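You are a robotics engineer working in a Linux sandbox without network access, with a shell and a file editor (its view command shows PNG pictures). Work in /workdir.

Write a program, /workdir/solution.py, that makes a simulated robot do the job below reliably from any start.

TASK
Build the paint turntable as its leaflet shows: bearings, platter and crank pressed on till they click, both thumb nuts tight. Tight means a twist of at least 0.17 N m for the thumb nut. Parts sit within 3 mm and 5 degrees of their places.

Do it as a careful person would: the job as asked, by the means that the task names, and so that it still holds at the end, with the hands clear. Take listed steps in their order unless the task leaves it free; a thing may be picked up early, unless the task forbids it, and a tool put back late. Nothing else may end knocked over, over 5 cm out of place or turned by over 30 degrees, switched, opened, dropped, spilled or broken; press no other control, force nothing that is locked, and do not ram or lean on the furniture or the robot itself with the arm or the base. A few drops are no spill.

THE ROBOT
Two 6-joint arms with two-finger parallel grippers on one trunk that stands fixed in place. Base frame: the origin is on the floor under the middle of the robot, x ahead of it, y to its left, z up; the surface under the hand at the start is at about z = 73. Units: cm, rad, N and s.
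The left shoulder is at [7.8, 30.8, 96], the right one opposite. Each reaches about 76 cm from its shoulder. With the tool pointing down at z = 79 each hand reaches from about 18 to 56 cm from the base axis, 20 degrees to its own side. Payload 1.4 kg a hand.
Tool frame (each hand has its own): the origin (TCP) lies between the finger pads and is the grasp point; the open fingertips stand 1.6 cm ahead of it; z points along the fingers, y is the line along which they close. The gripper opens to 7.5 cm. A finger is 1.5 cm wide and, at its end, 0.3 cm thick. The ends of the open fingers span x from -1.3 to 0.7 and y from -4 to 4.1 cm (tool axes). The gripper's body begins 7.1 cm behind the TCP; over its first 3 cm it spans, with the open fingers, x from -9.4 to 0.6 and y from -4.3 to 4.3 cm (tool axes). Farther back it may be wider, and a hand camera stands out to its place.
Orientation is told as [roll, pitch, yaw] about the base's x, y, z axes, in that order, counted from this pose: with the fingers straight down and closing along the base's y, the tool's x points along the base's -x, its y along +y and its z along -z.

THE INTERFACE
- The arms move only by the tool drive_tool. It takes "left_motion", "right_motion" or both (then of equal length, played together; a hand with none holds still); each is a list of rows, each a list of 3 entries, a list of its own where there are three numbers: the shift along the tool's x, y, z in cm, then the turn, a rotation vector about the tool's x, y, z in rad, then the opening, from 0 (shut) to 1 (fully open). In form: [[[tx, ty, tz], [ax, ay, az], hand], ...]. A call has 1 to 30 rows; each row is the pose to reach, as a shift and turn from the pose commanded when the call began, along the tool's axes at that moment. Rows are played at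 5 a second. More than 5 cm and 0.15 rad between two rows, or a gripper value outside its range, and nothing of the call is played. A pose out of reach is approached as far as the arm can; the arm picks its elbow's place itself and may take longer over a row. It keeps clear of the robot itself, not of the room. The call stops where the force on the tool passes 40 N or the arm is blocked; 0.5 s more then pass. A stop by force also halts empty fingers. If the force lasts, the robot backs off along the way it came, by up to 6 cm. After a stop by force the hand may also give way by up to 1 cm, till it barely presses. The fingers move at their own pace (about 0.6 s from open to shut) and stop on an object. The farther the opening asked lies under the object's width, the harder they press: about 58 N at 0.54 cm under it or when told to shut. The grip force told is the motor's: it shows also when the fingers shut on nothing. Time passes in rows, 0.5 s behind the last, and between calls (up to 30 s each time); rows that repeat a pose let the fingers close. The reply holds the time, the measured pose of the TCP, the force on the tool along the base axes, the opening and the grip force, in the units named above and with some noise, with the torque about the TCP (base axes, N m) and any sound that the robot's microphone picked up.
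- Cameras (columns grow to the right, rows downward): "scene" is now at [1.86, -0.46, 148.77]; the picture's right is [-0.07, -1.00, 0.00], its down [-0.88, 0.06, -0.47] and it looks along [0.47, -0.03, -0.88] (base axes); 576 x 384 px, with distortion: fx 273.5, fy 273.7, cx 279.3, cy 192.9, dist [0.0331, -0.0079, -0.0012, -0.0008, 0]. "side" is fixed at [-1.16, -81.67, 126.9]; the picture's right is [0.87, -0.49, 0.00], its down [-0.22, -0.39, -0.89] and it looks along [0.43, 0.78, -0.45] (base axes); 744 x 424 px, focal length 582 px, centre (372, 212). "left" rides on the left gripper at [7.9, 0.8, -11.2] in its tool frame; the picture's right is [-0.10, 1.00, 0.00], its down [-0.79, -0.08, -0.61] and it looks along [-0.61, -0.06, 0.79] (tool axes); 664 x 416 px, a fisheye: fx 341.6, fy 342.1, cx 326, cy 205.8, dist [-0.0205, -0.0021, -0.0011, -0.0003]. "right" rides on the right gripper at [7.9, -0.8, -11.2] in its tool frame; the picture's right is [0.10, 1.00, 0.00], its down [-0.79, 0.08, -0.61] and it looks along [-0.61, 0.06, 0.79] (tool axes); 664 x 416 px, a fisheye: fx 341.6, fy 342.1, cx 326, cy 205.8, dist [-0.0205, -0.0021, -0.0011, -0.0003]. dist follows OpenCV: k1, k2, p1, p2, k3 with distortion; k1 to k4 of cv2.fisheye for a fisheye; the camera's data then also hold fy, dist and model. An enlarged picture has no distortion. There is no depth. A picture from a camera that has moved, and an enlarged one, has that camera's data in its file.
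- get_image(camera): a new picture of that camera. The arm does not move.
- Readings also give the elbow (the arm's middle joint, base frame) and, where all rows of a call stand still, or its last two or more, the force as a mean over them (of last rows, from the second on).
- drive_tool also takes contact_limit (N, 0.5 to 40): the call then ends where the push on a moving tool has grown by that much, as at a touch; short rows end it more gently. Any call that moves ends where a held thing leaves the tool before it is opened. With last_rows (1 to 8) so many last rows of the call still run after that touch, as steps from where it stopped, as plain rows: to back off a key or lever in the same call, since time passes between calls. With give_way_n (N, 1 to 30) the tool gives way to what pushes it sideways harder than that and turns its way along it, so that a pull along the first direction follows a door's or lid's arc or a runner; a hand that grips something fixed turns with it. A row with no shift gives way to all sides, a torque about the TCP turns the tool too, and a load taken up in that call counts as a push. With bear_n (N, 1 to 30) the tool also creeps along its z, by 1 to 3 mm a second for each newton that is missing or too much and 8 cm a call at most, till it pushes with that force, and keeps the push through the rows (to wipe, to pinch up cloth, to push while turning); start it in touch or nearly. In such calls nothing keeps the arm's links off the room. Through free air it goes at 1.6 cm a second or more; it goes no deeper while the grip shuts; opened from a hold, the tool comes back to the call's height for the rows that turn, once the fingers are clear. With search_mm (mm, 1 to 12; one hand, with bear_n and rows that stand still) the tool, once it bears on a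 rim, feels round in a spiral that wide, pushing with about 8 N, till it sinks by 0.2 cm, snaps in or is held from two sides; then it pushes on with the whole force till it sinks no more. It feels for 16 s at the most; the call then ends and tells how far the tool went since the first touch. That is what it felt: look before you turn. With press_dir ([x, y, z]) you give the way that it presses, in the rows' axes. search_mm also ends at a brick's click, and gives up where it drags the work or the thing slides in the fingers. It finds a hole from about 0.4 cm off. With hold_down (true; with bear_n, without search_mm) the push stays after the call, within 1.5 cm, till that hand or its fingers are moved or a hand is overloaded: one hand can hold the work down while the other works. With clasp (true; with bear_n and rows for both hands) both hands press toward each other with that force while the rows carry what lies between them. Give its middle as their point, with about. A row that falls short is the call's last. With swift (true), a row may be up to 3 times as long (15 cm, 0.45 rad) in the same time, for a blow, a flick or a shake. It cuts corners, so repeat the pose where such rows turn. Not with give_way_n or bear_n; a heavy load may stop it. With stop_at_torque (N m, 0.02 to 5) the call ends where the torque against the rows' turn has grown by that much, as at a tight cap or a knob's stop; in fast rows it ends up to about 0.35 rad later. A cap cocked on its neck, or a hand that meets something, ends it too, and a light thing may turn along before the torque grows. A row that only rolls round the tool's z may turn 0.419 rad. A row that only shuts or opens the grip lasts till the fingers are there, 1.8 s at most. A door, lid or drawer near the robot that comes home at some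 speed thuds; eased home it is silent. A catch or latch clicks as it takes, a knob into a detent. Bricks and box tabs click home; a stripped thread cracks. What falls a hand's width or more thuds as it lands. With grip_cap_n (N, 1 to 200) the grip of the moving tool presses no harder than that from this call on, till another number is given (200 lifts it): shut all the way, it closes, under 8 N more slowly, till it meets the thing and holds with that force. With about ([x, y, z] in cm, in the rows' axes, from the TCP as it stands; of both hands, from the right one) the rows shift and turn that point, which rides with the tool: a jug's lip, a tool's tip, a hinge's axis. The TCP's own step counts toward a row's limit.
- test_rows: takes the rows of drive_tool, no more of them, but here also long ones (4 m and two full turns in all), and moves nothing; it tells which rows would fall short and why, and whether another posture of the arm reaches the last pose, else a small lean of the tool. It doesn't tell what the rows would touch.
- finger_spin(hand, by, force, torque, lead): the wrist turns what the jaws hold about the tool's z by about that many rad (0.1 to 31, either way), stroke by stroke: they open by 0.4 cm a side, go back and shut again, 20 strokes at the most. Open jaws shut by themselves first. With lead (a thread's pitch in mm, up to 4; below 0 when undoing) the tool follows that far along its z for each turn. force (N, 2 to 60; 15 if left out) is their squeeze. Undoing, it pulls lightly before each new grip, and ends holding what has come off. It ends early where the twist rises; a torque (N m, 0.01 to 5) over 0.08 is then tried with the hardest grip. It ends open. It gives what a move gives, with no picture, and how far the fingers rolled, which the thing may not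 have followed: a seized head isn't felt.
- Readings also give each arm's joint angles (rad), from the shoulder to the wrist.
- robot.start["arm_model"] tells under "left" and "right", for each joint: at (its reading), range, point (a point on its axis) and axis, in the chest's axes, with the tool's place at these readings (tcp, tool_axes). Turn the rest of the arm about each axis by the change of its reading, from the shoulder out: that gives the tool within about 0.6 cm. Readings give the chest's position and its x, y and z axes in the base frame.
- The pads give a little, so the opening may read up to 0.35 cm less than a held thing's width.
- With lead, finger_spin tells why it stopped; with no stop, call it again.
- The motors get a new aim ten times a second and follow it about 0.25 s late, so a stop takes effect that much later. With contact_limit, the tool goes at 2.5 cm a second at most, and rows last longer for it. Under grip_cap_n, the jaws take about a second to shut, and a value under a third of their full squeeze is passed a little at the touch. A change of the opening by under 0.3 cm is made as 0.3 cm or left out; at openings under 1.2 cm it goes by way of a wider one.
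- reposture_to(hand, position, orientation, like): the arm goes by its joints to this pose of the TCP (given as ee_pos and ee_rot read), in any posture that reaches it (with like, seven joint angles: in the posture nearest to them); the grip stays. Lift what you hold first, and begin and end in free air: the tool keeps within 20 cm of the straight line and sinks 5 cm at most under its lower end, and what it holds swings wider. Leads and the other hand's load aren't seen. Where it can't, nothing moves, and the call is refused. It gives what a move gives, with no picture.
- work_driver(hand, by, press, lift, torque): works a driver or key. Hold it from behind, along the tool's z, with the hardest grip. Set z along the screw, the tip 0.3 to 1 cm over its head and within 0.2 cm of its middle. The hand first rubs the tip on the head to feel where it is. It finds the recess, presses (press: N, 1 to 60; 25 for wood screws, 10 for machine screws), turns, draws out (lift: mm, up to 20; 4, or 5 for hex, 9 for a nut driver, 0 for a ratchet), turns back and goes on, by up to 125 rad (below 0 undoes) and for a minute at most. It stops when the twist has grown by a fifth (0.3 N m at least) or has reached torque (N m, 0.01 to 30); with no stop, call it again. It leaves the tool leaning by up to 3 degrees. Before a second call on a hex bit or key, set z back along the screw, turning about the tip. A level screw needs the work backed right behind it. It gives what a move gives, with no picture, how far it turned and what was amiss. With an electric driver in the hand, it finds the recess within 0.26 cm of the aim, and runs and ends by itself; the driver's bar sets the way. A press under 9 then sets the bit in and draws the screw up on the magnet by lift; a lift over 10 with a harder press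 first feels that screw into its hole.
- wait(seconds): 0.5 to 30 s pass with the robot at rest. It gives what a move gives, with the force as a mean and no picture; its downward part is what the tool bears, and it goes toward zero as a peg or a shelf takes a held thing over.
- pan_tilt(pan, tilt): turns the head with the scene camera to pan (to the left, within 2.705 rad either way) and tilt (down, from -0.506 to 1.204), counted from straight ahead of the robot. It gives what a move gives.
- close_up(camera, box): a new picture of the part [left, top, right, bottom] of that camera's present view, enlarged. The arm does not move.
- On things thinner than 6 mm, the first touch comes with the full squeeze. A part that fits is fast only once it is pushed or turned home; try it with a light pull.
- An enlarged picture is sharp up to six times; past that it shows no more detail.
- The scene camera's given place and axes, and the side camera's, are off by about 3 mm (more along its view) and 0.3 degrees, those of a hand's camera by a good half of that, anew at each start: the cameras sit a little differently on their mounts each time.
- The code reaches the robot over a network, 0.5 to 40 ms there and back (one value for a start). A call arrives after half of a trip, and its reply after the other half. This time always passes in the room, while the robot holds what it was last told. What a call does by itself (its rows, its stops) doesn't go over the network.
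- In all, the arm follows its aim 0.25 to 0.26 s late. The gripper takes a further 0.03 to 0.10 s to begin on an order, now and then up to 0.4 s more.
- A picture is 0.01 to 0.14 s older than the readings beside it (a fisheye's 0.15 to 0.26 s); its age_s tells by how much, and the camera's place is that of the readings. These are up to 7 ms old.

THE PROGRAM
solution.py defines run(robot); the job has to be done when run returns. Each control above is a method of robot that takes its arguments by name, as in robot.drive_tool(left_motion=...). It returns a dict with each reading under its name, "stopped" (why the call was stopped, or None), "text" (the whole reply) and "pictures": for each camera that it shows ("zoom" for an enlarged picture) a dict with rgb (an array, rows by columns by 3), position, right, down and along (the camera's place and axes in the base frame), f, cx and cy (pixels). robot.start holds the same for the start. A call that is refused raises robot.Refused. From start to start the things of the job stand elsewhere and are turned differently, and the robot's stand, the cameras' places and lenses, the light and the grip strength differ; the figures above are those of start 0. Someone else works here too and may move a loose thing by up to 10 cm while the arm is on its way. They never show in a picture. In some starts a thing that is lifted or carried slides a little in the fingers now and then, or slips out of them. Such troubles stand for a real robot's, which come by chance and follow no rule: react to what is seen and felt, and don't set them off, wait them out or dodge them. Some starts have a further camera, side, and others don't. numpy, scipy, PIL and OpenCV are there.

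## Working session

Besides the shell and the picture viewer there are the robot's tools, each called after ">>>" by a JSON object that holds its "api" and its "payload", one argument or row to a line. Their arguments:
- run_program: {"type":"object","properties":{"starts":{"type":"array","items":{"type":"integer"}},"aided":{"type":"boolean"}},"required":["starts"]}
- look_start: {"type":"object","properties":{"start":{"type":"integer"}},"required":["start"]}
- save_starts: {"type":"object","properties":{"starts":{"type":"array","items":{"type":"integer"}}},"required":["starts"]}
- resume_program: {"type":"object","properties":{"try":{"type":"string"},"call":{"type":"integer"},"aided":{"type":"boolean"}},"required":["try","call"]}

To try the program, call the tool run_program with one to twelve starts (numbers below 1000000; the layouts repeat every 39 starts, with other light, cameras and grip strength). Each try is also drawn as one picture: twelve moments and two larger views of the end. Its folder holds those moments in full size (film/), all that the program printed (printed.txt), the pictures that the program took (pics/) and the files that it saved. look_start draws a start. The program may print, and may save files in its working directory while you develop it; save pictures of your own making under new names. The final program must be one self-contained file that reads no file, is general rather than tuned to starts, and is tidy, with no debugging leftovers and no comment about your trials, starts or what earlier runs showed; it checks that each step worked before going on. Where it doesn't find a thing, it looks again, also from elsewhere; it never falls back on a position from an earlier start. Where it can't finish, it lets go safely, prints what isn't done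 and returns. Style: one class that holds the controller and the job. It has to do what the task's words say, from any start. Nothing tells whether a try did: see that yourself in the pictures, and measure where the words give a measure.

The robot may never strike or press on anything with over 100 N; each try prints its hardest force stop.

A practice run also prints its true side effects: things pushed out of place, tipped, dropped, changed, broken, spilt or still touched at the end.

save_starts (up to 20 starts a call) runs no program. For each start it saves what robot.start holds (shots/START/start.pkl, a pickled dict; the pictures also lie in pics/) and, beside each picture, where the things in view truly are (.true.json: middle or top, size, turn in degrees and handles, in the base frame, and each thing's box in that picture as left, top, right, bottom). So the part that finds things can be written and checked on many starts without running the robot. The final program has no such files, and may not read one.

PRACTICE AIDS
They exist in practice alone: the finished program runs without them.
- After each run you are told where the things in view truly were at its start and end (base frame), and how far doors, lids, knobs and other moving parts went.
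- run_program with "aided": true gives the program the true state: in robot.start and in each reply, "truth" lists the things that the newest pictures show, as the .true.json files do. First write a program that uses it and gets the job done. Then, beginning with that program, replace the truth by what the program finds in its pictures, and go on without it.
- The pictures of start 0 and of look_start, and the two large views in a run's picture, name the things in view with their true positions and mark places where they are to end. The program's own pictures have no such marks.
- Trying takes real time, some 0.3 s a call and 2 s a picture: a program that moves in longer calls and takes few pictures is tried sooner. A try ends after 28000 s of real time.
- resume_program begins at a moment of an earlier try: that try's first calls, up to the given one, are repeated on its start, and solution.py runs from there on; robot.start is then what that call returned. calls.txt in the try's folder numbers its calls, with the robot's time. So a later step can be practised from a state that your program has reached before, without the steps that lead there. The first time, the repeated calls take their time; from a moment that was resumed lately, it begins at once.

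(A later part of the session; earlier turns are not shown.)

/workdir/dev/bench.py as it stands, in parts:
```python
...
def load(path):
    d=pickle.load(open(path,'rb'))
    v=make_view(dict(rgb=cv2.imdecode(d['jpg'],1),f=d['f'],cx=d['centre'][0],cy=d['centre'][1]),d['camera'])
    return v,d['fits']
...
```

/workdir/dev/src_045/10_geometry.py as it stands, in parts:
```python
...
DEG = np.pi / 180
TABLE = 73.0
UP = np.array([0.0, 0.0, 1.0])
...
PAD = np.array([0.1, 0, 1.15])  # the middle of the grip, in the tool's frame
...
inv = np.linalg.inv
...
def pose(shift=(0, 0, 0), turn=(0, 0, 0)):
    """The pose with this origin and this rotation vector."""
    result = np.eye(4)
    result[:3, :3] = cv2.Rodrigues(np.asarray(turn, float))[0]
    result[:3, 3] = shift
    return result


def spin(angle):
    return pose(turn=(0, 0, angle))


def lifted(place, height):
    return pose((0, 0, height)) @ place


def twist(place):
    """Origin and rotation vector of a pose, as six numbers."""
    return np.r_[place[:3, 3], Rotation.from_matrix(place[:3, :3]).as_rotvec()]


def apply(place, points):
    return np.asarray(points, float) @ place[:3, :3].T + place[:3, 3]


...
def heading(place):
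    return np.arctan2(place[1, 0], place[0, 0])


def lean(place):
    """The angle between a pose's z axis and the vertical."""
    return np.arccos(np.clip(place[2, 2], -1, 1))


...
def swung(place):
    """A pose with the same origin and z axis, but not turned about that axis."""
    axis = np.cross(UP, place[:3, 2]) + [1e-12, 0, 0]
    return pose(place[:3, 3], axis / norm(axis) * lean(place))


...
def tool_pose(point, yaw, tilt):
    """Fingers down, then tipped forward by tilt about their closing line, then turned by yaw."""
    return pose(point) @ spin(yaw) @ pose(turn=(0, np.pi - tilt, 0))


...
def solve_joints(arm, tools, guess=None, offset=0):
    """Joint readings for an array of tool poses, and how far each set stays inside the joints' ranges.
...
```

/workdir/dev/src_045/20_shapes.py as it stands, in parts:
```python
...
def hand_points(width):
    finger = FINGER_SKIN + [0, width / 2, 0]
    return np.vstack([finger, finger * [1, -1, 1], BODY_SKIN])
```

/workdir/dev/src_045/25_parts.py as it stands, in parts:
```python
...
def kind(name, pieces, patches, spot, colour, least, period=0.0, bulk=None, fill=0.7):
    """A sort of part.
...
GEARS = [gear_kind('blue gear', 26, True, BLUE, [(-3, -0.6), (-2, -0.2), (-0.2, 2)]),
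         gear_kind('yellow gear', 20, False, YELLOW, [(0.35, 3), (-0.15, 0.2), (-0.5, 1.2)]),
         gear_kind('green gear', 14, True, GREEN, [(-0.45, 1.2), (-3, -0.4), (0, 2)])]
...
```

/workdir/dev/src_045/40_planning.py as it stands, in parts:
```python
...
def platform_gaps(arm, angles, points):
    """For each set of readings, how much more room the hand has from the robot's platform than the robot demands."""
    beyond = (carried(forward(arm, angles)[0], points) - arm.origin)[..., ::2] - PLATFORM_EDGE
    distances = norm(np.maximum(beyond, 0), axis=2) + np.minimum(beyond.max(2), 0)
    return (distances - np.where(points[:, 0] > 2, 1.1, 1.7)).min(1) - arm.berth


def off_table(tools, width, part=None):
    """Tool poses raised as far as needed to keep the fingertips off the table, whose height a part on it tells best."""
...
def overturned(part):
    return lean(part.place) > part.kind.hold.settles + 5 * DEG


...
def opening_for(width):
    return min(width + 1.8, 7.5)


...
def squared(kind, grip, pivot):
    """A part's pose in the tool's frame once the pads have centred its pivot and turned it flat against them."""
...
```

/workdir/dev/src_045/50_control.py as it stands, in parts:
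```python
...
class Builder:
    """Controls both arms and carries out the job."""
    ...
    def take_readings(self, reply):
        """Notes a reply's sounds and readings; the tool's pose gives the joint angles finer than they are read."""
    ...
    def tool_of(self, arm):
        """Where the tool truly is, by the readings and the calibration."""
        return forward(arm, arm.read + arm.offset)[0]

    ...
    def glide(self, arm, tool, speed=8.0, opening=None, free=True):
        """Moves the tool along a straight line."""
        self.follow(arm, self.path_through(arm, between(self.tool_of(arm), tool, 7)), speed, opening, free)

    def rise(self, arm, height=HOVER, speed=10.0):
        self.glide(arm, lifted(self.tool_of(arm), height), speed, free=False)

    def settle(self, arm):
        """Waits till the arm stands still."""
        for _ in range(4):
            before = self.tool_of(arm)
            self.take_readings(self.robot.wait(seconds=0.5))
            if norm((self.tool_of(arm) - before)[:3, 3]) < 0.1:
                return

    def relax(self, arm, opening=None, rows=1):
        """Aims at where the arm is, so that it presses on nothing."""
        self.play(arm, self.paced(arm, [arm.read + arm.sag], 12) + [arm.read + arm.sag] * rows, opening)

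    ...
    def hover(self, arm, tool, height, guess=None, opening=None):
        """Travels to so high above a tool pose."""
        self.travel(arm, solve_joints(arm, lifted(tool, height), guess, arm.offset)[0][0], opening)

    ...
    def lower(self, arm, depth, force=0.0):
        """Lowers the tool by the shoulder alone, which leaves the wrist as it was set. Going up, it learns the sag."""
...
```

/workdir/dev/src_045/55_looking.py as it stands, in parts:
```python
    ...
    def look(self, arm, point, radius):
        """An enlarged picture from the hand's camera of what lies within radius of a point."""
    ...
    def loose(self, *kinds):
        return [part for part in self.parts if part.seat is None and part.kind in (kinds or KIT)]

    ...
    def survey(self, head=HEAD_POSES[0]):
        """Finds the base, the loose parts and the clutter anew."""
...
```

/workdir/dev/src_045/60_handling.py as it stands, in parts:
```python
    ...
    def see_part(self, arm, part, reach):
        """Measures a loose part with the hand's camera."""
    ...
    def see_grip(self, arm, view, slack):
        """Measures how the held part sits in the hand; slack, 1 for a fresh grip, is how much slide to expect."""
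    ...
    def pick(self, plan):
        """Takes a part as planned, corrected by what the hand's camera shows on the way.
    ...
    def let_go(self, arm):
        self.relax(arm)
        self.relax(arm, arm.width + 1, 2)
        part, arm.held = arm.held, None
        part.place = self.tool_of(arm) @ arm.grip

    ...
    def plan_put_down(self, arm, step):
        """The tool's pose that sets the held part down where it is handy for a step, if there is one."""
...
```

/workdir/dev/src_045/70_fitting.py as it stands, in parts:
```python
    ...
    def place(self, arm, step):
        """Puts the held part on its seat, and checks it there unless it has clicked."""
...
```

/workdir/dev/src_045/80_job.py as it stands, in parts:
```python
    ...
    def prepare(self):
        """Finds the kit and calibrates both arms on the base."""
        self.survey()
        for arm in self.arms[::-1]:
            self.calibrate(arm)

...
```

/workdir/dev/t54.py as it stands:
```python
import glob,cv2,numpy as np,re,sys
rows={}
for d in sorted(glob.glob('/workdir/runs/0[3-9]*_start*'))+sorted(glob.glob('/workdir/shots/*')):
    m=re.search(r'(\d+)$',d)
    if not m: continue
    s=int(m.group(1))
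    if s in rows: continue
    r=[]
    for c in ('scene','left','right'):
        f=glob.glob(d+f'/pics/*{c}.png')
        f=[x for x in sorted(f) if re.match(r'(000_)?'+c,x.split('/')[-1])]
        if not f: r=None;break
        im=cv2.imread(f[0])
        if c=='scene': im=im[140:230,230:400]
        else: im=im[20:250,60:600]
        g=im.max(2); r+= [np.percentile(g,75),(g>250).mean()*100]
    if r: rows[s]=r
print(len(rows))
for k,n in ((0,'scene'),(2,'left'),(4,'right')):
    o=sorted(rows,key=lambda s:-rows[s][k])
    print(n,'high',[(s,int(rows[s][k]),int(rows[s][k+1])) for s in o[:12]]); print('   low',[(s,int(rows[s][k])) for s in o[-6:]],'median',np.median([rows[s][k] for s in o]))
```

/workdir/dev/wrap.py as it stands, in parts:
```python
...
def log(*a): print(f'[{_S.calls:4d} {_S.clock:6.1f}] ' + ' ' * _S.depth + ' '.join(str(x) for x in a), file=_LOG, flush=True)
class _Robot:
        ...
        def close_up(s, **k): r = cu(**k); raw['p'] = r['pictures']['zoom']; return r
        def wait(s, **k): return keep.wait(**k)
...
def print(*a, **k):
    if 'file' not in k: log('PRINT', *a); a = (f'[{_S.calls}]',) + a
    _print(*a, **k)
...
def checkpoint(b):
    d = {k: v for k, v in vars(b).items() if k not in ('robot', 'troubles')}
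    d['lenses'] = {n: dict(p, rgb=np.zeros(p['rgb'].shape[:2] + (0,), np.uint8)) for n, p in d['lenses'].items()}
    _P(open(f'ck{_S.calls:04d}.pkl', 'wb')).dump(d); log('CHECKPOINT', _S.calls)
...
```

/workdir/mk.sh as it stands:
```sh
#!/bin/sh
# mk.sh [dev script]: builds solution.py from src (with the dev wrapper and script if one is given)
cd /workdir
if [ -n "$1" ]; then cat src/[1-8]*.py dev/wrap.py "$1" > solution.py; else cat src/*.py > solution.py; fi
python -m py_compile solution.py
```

>>> {"api": "save_starts", "payload": {
  "starts": [1040,1041,1042,1043,1044,1045,1046,1047,1048,1049,1050,1051,1052,1053,1054,1055,1056,1057,1058,1059]
}}

```text
shots/1040: start.pkl, pics/000_scene.true.json, pics/000_right.true.json, pics/000_left.true.json, pics/000_side.true.json
shots/1041: start.pkl, pics/000_scene.true.json, pics/000_right.true.json, pics/000_left.true.json, pics/000_side.true.json
shots/1042: start.pkl, pics/000_scene.true.json, pics/000_right.true.json, pics/000_left.true.json, pics/000_side.true.json
shots/1043: start.pkl, pics/000_scene.true.json, pics/000_right.true.json, pics/000_left.true.json, pics/000_side.true.json
shots/1044: start.pkl, pics/000_scene.true.json, pics/000_right.true.json, pics/000_left.true.json, pics/000_side.true.json
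shots/1045: start.pkl, pics/000_scene.true.json, pics/000_right.true.json, pics/000_left.true.json, pics/000_side.true.json
shots/1046: start.pkl, pics/000_scene.true.json, pics/000_right.true.json, pics/000_left.true.json, pics/000_side.true.json
shots/1047: start.pkl, pics/000_scene.true.json, pics/000_right.true.json, pics/000_left.true.json, pics/000_side.true.json
shots/1048: start.pkl, pics/000_scene.true.json, pics/000_right.true.json, pics/000_left.true.json, pics/000_side.true.json
shots/1049: start.pkl, pics/000_scene.true.json, pics/000_right.true.json, pics/000_left.true.json, pics/000_side.true.json
shots/1050: start.pkl, pics/000_scene.true.json, pics/000_right.true.json, pics/000_left.true.json, pics/000_side.true.json
shots/1051: start.pkl, pics/000_scene.true.json, pics/000_right.true.json, pics/000_left.true.json, pics/000_side.true.json
shots/1052: start.pkl, pics/000_scene.true.json, pics/000_right.true.json, pics/000_left.true.json, pics/000_side.true.json
shots/1053: start.pkl, pics/000_scene.true.json, pics/000_right.true.json, pics/000_left.true.json, pics/000_side.true.json
shots/1054: start.pkl, pics/000_scene.true.json, pics/000_right.true.json, pics/000_left.true.json, pics/000_side.true.json
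shots/1055: start.pkl, pics/000_scene.true.json, pics/000_right.true.json, pics/000_left.true.json, pics/000_side.true.json
shots/1056: start.pkl, pics/000_scene.true.json, pics/000_right.true.json, pics/000_left.true.json, pics/000_side.true.json
shots/1057: start.pkl, pics/000_scene.true.json, pics/000_right.true.json, pics/000_left.true.json, pics/000_side.true.json
shots/1058: start.pkl, pics/000_scene.true.json, pics/000_right.true.json, pics/000_left.true.json, pics/000_side.true.json
shots/1059: start.pkl, pics/000_scene.true.json, pics/000_right.true.json, pics/000_left.true.json, pics/000_side.true.json
```

```bash
cd /workdir; python dev/t54.py
```

```text
154
scene high [(109, 255, 74), (35, 254, 32), (103, 242, 13), (1009, 230, 5), (1012, 229, 3), (3, 228, 3), (1036, 225, 5), (2, 223, 0), (1050, 223, 8), (1048, 221, 7), (1052, 220, 0), (1013, 218, 2)]
   low [(1040, 160), (89, 159), (38, 156), (24, 155), (1057, 153), (34, 148)] median 186.0
left high [(30, 255, 38), (20, 253, 30), (17, 252, 27), (25, 252, 27), (1041, 251, 25), (1022, 240, 2), (65, 237, 14), (1051, 236, 12), (38, 232, 11), (29, 230, 7), (21, 229, 3), (47, 229, 2)]
   low [(1046, 143), (14, 142), (56, 142), (44, 139), (18, 130), (1007, 129)] median 190.0
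right high [(32, 255, 46), (28, 255, 44), (1022, 251, 26), (1, 238, 12), (1008, 236, 11), (1026, 233, 9), (1025, 232, 9), (34, 231, 8), (15, 229, 11), (1033, 227, 8), (35, 224, 0), (92, 223, 1)]
   low [(87, 160), (37, 159), (115, 157), (1012, 157), (48, 150), (24, 132)] median 191.0
```

```bash
cd /workdir; cat > dev/t55.py <<'EOF'
exec(open('/workdir/dev/load.py').read())
st=pickle.load(open('shots/0/start.pkl','rb'))
b=Builder(SimpleNamespace(start=st,Refused=Exception))
arm=b.arms[0]
print(arm.limits/DEG, arm.mount)
for P in [(x,y,z) for x in (20,24,28,32) for y in (-20,-12) for z in (108,112,116,120)]:
    out=[]
    for tilt in (-0.1,0,0.1,0.2,0.4,0.6):
        t=tool_pose(P,0,tilt)@pose(-arm.mount[:3,3])
        q,room=solve_joints(arm,t)
        out.append('%5.2f/%4.1f'%(room[0],platform_gaps(arm,q,hand_points(7.5))[0]))
    print(P,*out)
tip=apply(inv(arm.mount),[[0.62,3.75,1.6],[0.62,-3.75,1.6],[0.62,0,1.6]])
print(np.degrees(np.arctan2(tip[:,1],tip[:,2])))
# distribution of table extents and base
import json
for s in (0,3,12,21,31,1005):
    j=json.load(open(f'shots/{s}/pics/000_scene.true.json'))
    j=j if isinstance(j,list) else j.get('things',j)
    print(s,[(t['name'],t.get('middle') or t.get('top'),t.get('size')) for t in j if any(w in t['name'] for w in ('table','bench','leaflet','rack'))][:5])
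EOF
python dev/t55.py
```

```text
[[-147.43  172.43]
 [ -87.43  117.43]
 [  24.06  174.43]
 [ -87.43   87.43]
 [   2.57  177.43]
 [-117.43  117.43]] [[  0.1   -0.79  -0.61   7.95]
 [  1.     0.08   0.06  -0.68]
 [  0.    -0.61   0.79 -11.22]
 [  0.     0.     0.     1.  ]]
(20, -20, 108)  0.21/10.3  0.26/11.8  0.30/13.2  0.35/14.7  0.46/16.5  0.57/16.2
(20, -20, 112)  0.05/12.5  0.10/13.9  0.15/15.4  0.20/16.9  0.30/19.8  0.42/20.2
(20, -20, 116) -0.11/15.4 -0.06/16.7 -0.02/18.2  0.03/19.6  0.14/22.6  0.26/24.1
(20, -20, 120) -0.28/18.6 -0.24/19.9 -0.20/21.3 -0.15/22.7 -0.04/25.6  0.09/28.1
(20, -12, 108)  0.20/10.3  0.24/11.8  0.28/13.2  0.32/14.7  0.42/16.5  0.52/16.2
(20, -12, 112)  0.04/12.5  0.08/13.9  0.12/15.4  0.16/16.9  0.26/19.8  0.36/20.2
(20, -12, 116) -0.13/15.4 -0.09/16.7 -0.05/18.2 -0.01/19.6  0.08/22.6  0.19/24.1
(20, -12, 120) -0.31/18.6 -0.28/19.9 -0.25/21.3 -0.21/22.7 -0.12/25.6 -0.01/28.1
(24, -20, 108)  0.19/14.0  0.24/15.5  0.30/16.9  0.36/17.9  0.48/17.6  0.62/17.3
(24, -20, 112)  0.03/15.7  0.08/17.2  0.14/18.7  0.19/20.2  0.32/21.3  0.46/21.1
(24, -20, 116) -0.14/18.1 -0.09/19.6 -0.04/21.0  0.02/22.5  0.15/25.2  0.29/24.9
(24, -20, 120) -0.33/21.0 -0.28/22.4 -0.23/23.8 -0.17/25.3 -0.05/28.2  0.10/28.8
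(24, -12, 108)  0.15/14.0  0.20/15.5  0.26/16.9  0.31/17.9  0.43/17.6  0.56/17.3
(24, -12, 112) -0.01/15.7  0.04/17.2  0.09/18.7  0.14/20.2  0.26/21.3  0.39/21.1
(24, -12, 116) -0.18/18.1 -0.14/19.6 -0.09/21.0 -0.04/22.5  0.08/25.2  0.21/24.9
(24, -12, 120) -0.40/21.0 -0.37/22.4 -0.32/23.8 -0.28/25.3 -0.16/28.2 -0.01/28.8
(28, -20, 108)  0.14/17.8  0.20/19.3  0.26/19.8  0.33/19.6  0.48/19.4  0.64/19.2
(28, -20, 112) -0.02/19.2  0.04/20.7  0.10/22.2  0.17/23.1  0.31/22.9  0.47/22.7
(28, -20, 116) -0.20/21.3 -0.15/22.7 -0.08/24.2 -0.02/25.7  0.13/26.5  0.30/26.3
(28, -20, 120) -0.43/23.8 -0.38/25.2 -0.32/26.7 -0.25/28.2 -0.09/30.2  0.09/30.0
(28, -12, 108)  0.09/17.8  0.15/19.3  0.21/19.8  0.27/19.6  0.41/19.4  0.57/19.2
(28, -12, 112) -0.08/19.2 -0.03/20.7  0.03/22.2  0.10/23.1  0.24/22.9  0.40/22.7
(28, -12, 116) -0.29/21.3 -0.24/22.7 -0.18/24.2 -0.11/25.7  0.04/26.5  0.21/26.3
(28, -12, 120) -1.00/-0.8 -1.00/-0.8 -1.00/-0.8 -1.00/-0.8 -1.00/ 0.0 -0.07/30.0
(32, -20, 108)  0.06/21.7  0.13/22.2  0.21/22.1  0.28/21.9  0.45/21.7  0.63/21.7
(32, -20, 112) -0.11/22.9 -0.04/24.4  0.03/25.3  0.11/25.1  0.28/24.9  0.46/24.8
(32, -20, 116) -0.33/24.7 -0.27/26.1 -0.19/27.6 -0.11/28.6  0.07/28.3  0.27/28.1
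(32, -20, 120) -1.00/-0.7 -1.00/ 1.7 -1.00/-0.8 -1.00/-0.8 -1.00/-2.4  0.01/31.6
(32, -12, 108) -0.02/21.7  0.05/22.2  0.13/22.1  0.21/21.9  0.37/21.7  0.56/21.7
(32, -12, 112) -0.22/22.9 -0.15/24.4 -0.07/25.3  0.01/25.1  0.18/24.9  0.38/24.8
(32, -12, 116) -1.00/-1.6 -1.00/-1.6 -1.00/-1.6 -1.00/-4.9 -0.09/28.3  0.15/28.1
(32, -12, 120) -1.00/ 1.6 -1.00/ 1.5 -1.00/ 1.5 -1.00/ 1.6 -1.00/ 1.8 -1.00/-0.4
[-6.54 -9.05 -7.78]
0 [('turntable base', None, [22.5, 6.0, 5.5])]
3 [('turntable base', None, [22.5, 6.0, 5.5])]
12 [('turntable base', None, [22.5, 6.0, 5.5])]
21 [('turntable base', None, [22.5, 6.0, 5.5])]
31 [('turntable base', None, [22.5, 6.0, 5.5])]
1005 [('turntable base', None, [22.5, 6.0, 5.5])]
```

```bash
cd /workdir; cat > dev/x9.py <<'EOF'
def panorama(b, tag):
    arm, out = b.arms[0], []
    for tilt in (-0.05, 0.3, 0.62):
        b.hover(arm, tool_pose((18, -14, 111), 0, tilt) @ pose(-arm.mount[:3, 3]), 0, opening=7.5)
        b.settle(arm)
        for left in (50, 230, 410):
            p = dict(b.robot.close_up(camera='right', box=[left, 5, left + 195, 155])['pictures']['zoom'])
            p['png'] = cv2.imencode('.png', p.pop('rgb'))[1]
            out.append(dict(p, camera=b.tool_of(arm) @ arm.mount, read=arm.read.copy()))
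    pickle.dump(out, open(tag + '.pkl', 'wb'))
def track(b, arm, part, n):
    for k in range(n):
        try: b.see_part(arm, part, 1.0)
        except Setback: log('lost'); return
        z = part.place[:3, 2]; m = apply(part.place, [0, 0, 1.58])
        log('TRACK', m, 'lean', round(lean(part.place) / DEG), 'toward', round(np.arctan2(z[1], z[0]) / DEG), 'teeth', round(heading(inv(swung(part.place)) @ part.place) / DEG))
        if k < n - 1: b.take_readings(b.robot.wait(seconds=1.0))
def run(robot):
    try:
        b = Builder(_Robot(robot)); b.step = b.steps[5]
        panorama(b, 'raw')
        try: b.prepare()
        except Setback: return
        panorama(b, 'cal'); b.survey(); checkpoint(b)
        gear = b.loose(GEARS[2])[0]
        if not overturned(gear): return
        for _ in range(3):
            plan = b.plan(gear)
            if b.pick(plan): break
        arm = plan.arm
        for rep in range(4):
            tool = b.plan_put_down(arm, None) if rep == 0 else pose(tool[:3, 3]) @ spin(0.0) @ pose(-tool[:3, 3]) @ tool
            if rep:
                tool = pose(turn=twist(first)[3:]); tool[:3, 3] = first[:3, 3]
                tool[2, 3] += TABLE - apply(tool @ arm.grip, gear.kind.corners)[:, 2].min(); tool = off_table(tool, arm.span + 1)[0]
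            else: first = tool
            b.hover(arm, tool, 4); b.glide(arm, lifted(tool, 0.5), 5); b.lower(arm, (b.tool_of(arm) - tool)[2, 3] + 0.2, 1)
            b.let_go(arm); b.relax(arm, opening_for(arm.span) + 0.6, 2)
            z = gear.place[:3, 2]; log('RELEASED', apply(gear.place, [0, 0, 1.58]), 'lean', round(lean(gear.place) / DEG), 'toward', round(np.arctan2(z[1], z[0]) / DEG))
            b.rise(arm, 1.5)
            track(b, arm, gear, 4)
            middle = apply(gear.place, [0, 0, 1.58]); now = b.tool_of(arm)
            again = off_table(pose(middle - apply(now, PAD - 0.2 * UP)) @ now, 4.5)[0]
            b.glide(arm, again, 8); b.relax(arm, 0, 3); log('REGRIP', arm.width)
            if abs(arm.width - arm.span) > 0.45: b.relax(arm, 6, 3); b.rise(arm); break
            arm.held = gear; arm.grip = squared(gear.kind, inv(b.tool_of(arm)) @ gear.place, np.array([0, 0, 1.58]))
            b.rise(arm); b.see_grip(arm, b.look(arm, apply(b.tool_of(arm) @ arm.grip, gear.kind.middle), 3.6), 1)
    except Exception: log(traceback.format_exc()); raise
EOF
./mk.sh dev/x9.py
```

```text
(no output)
```

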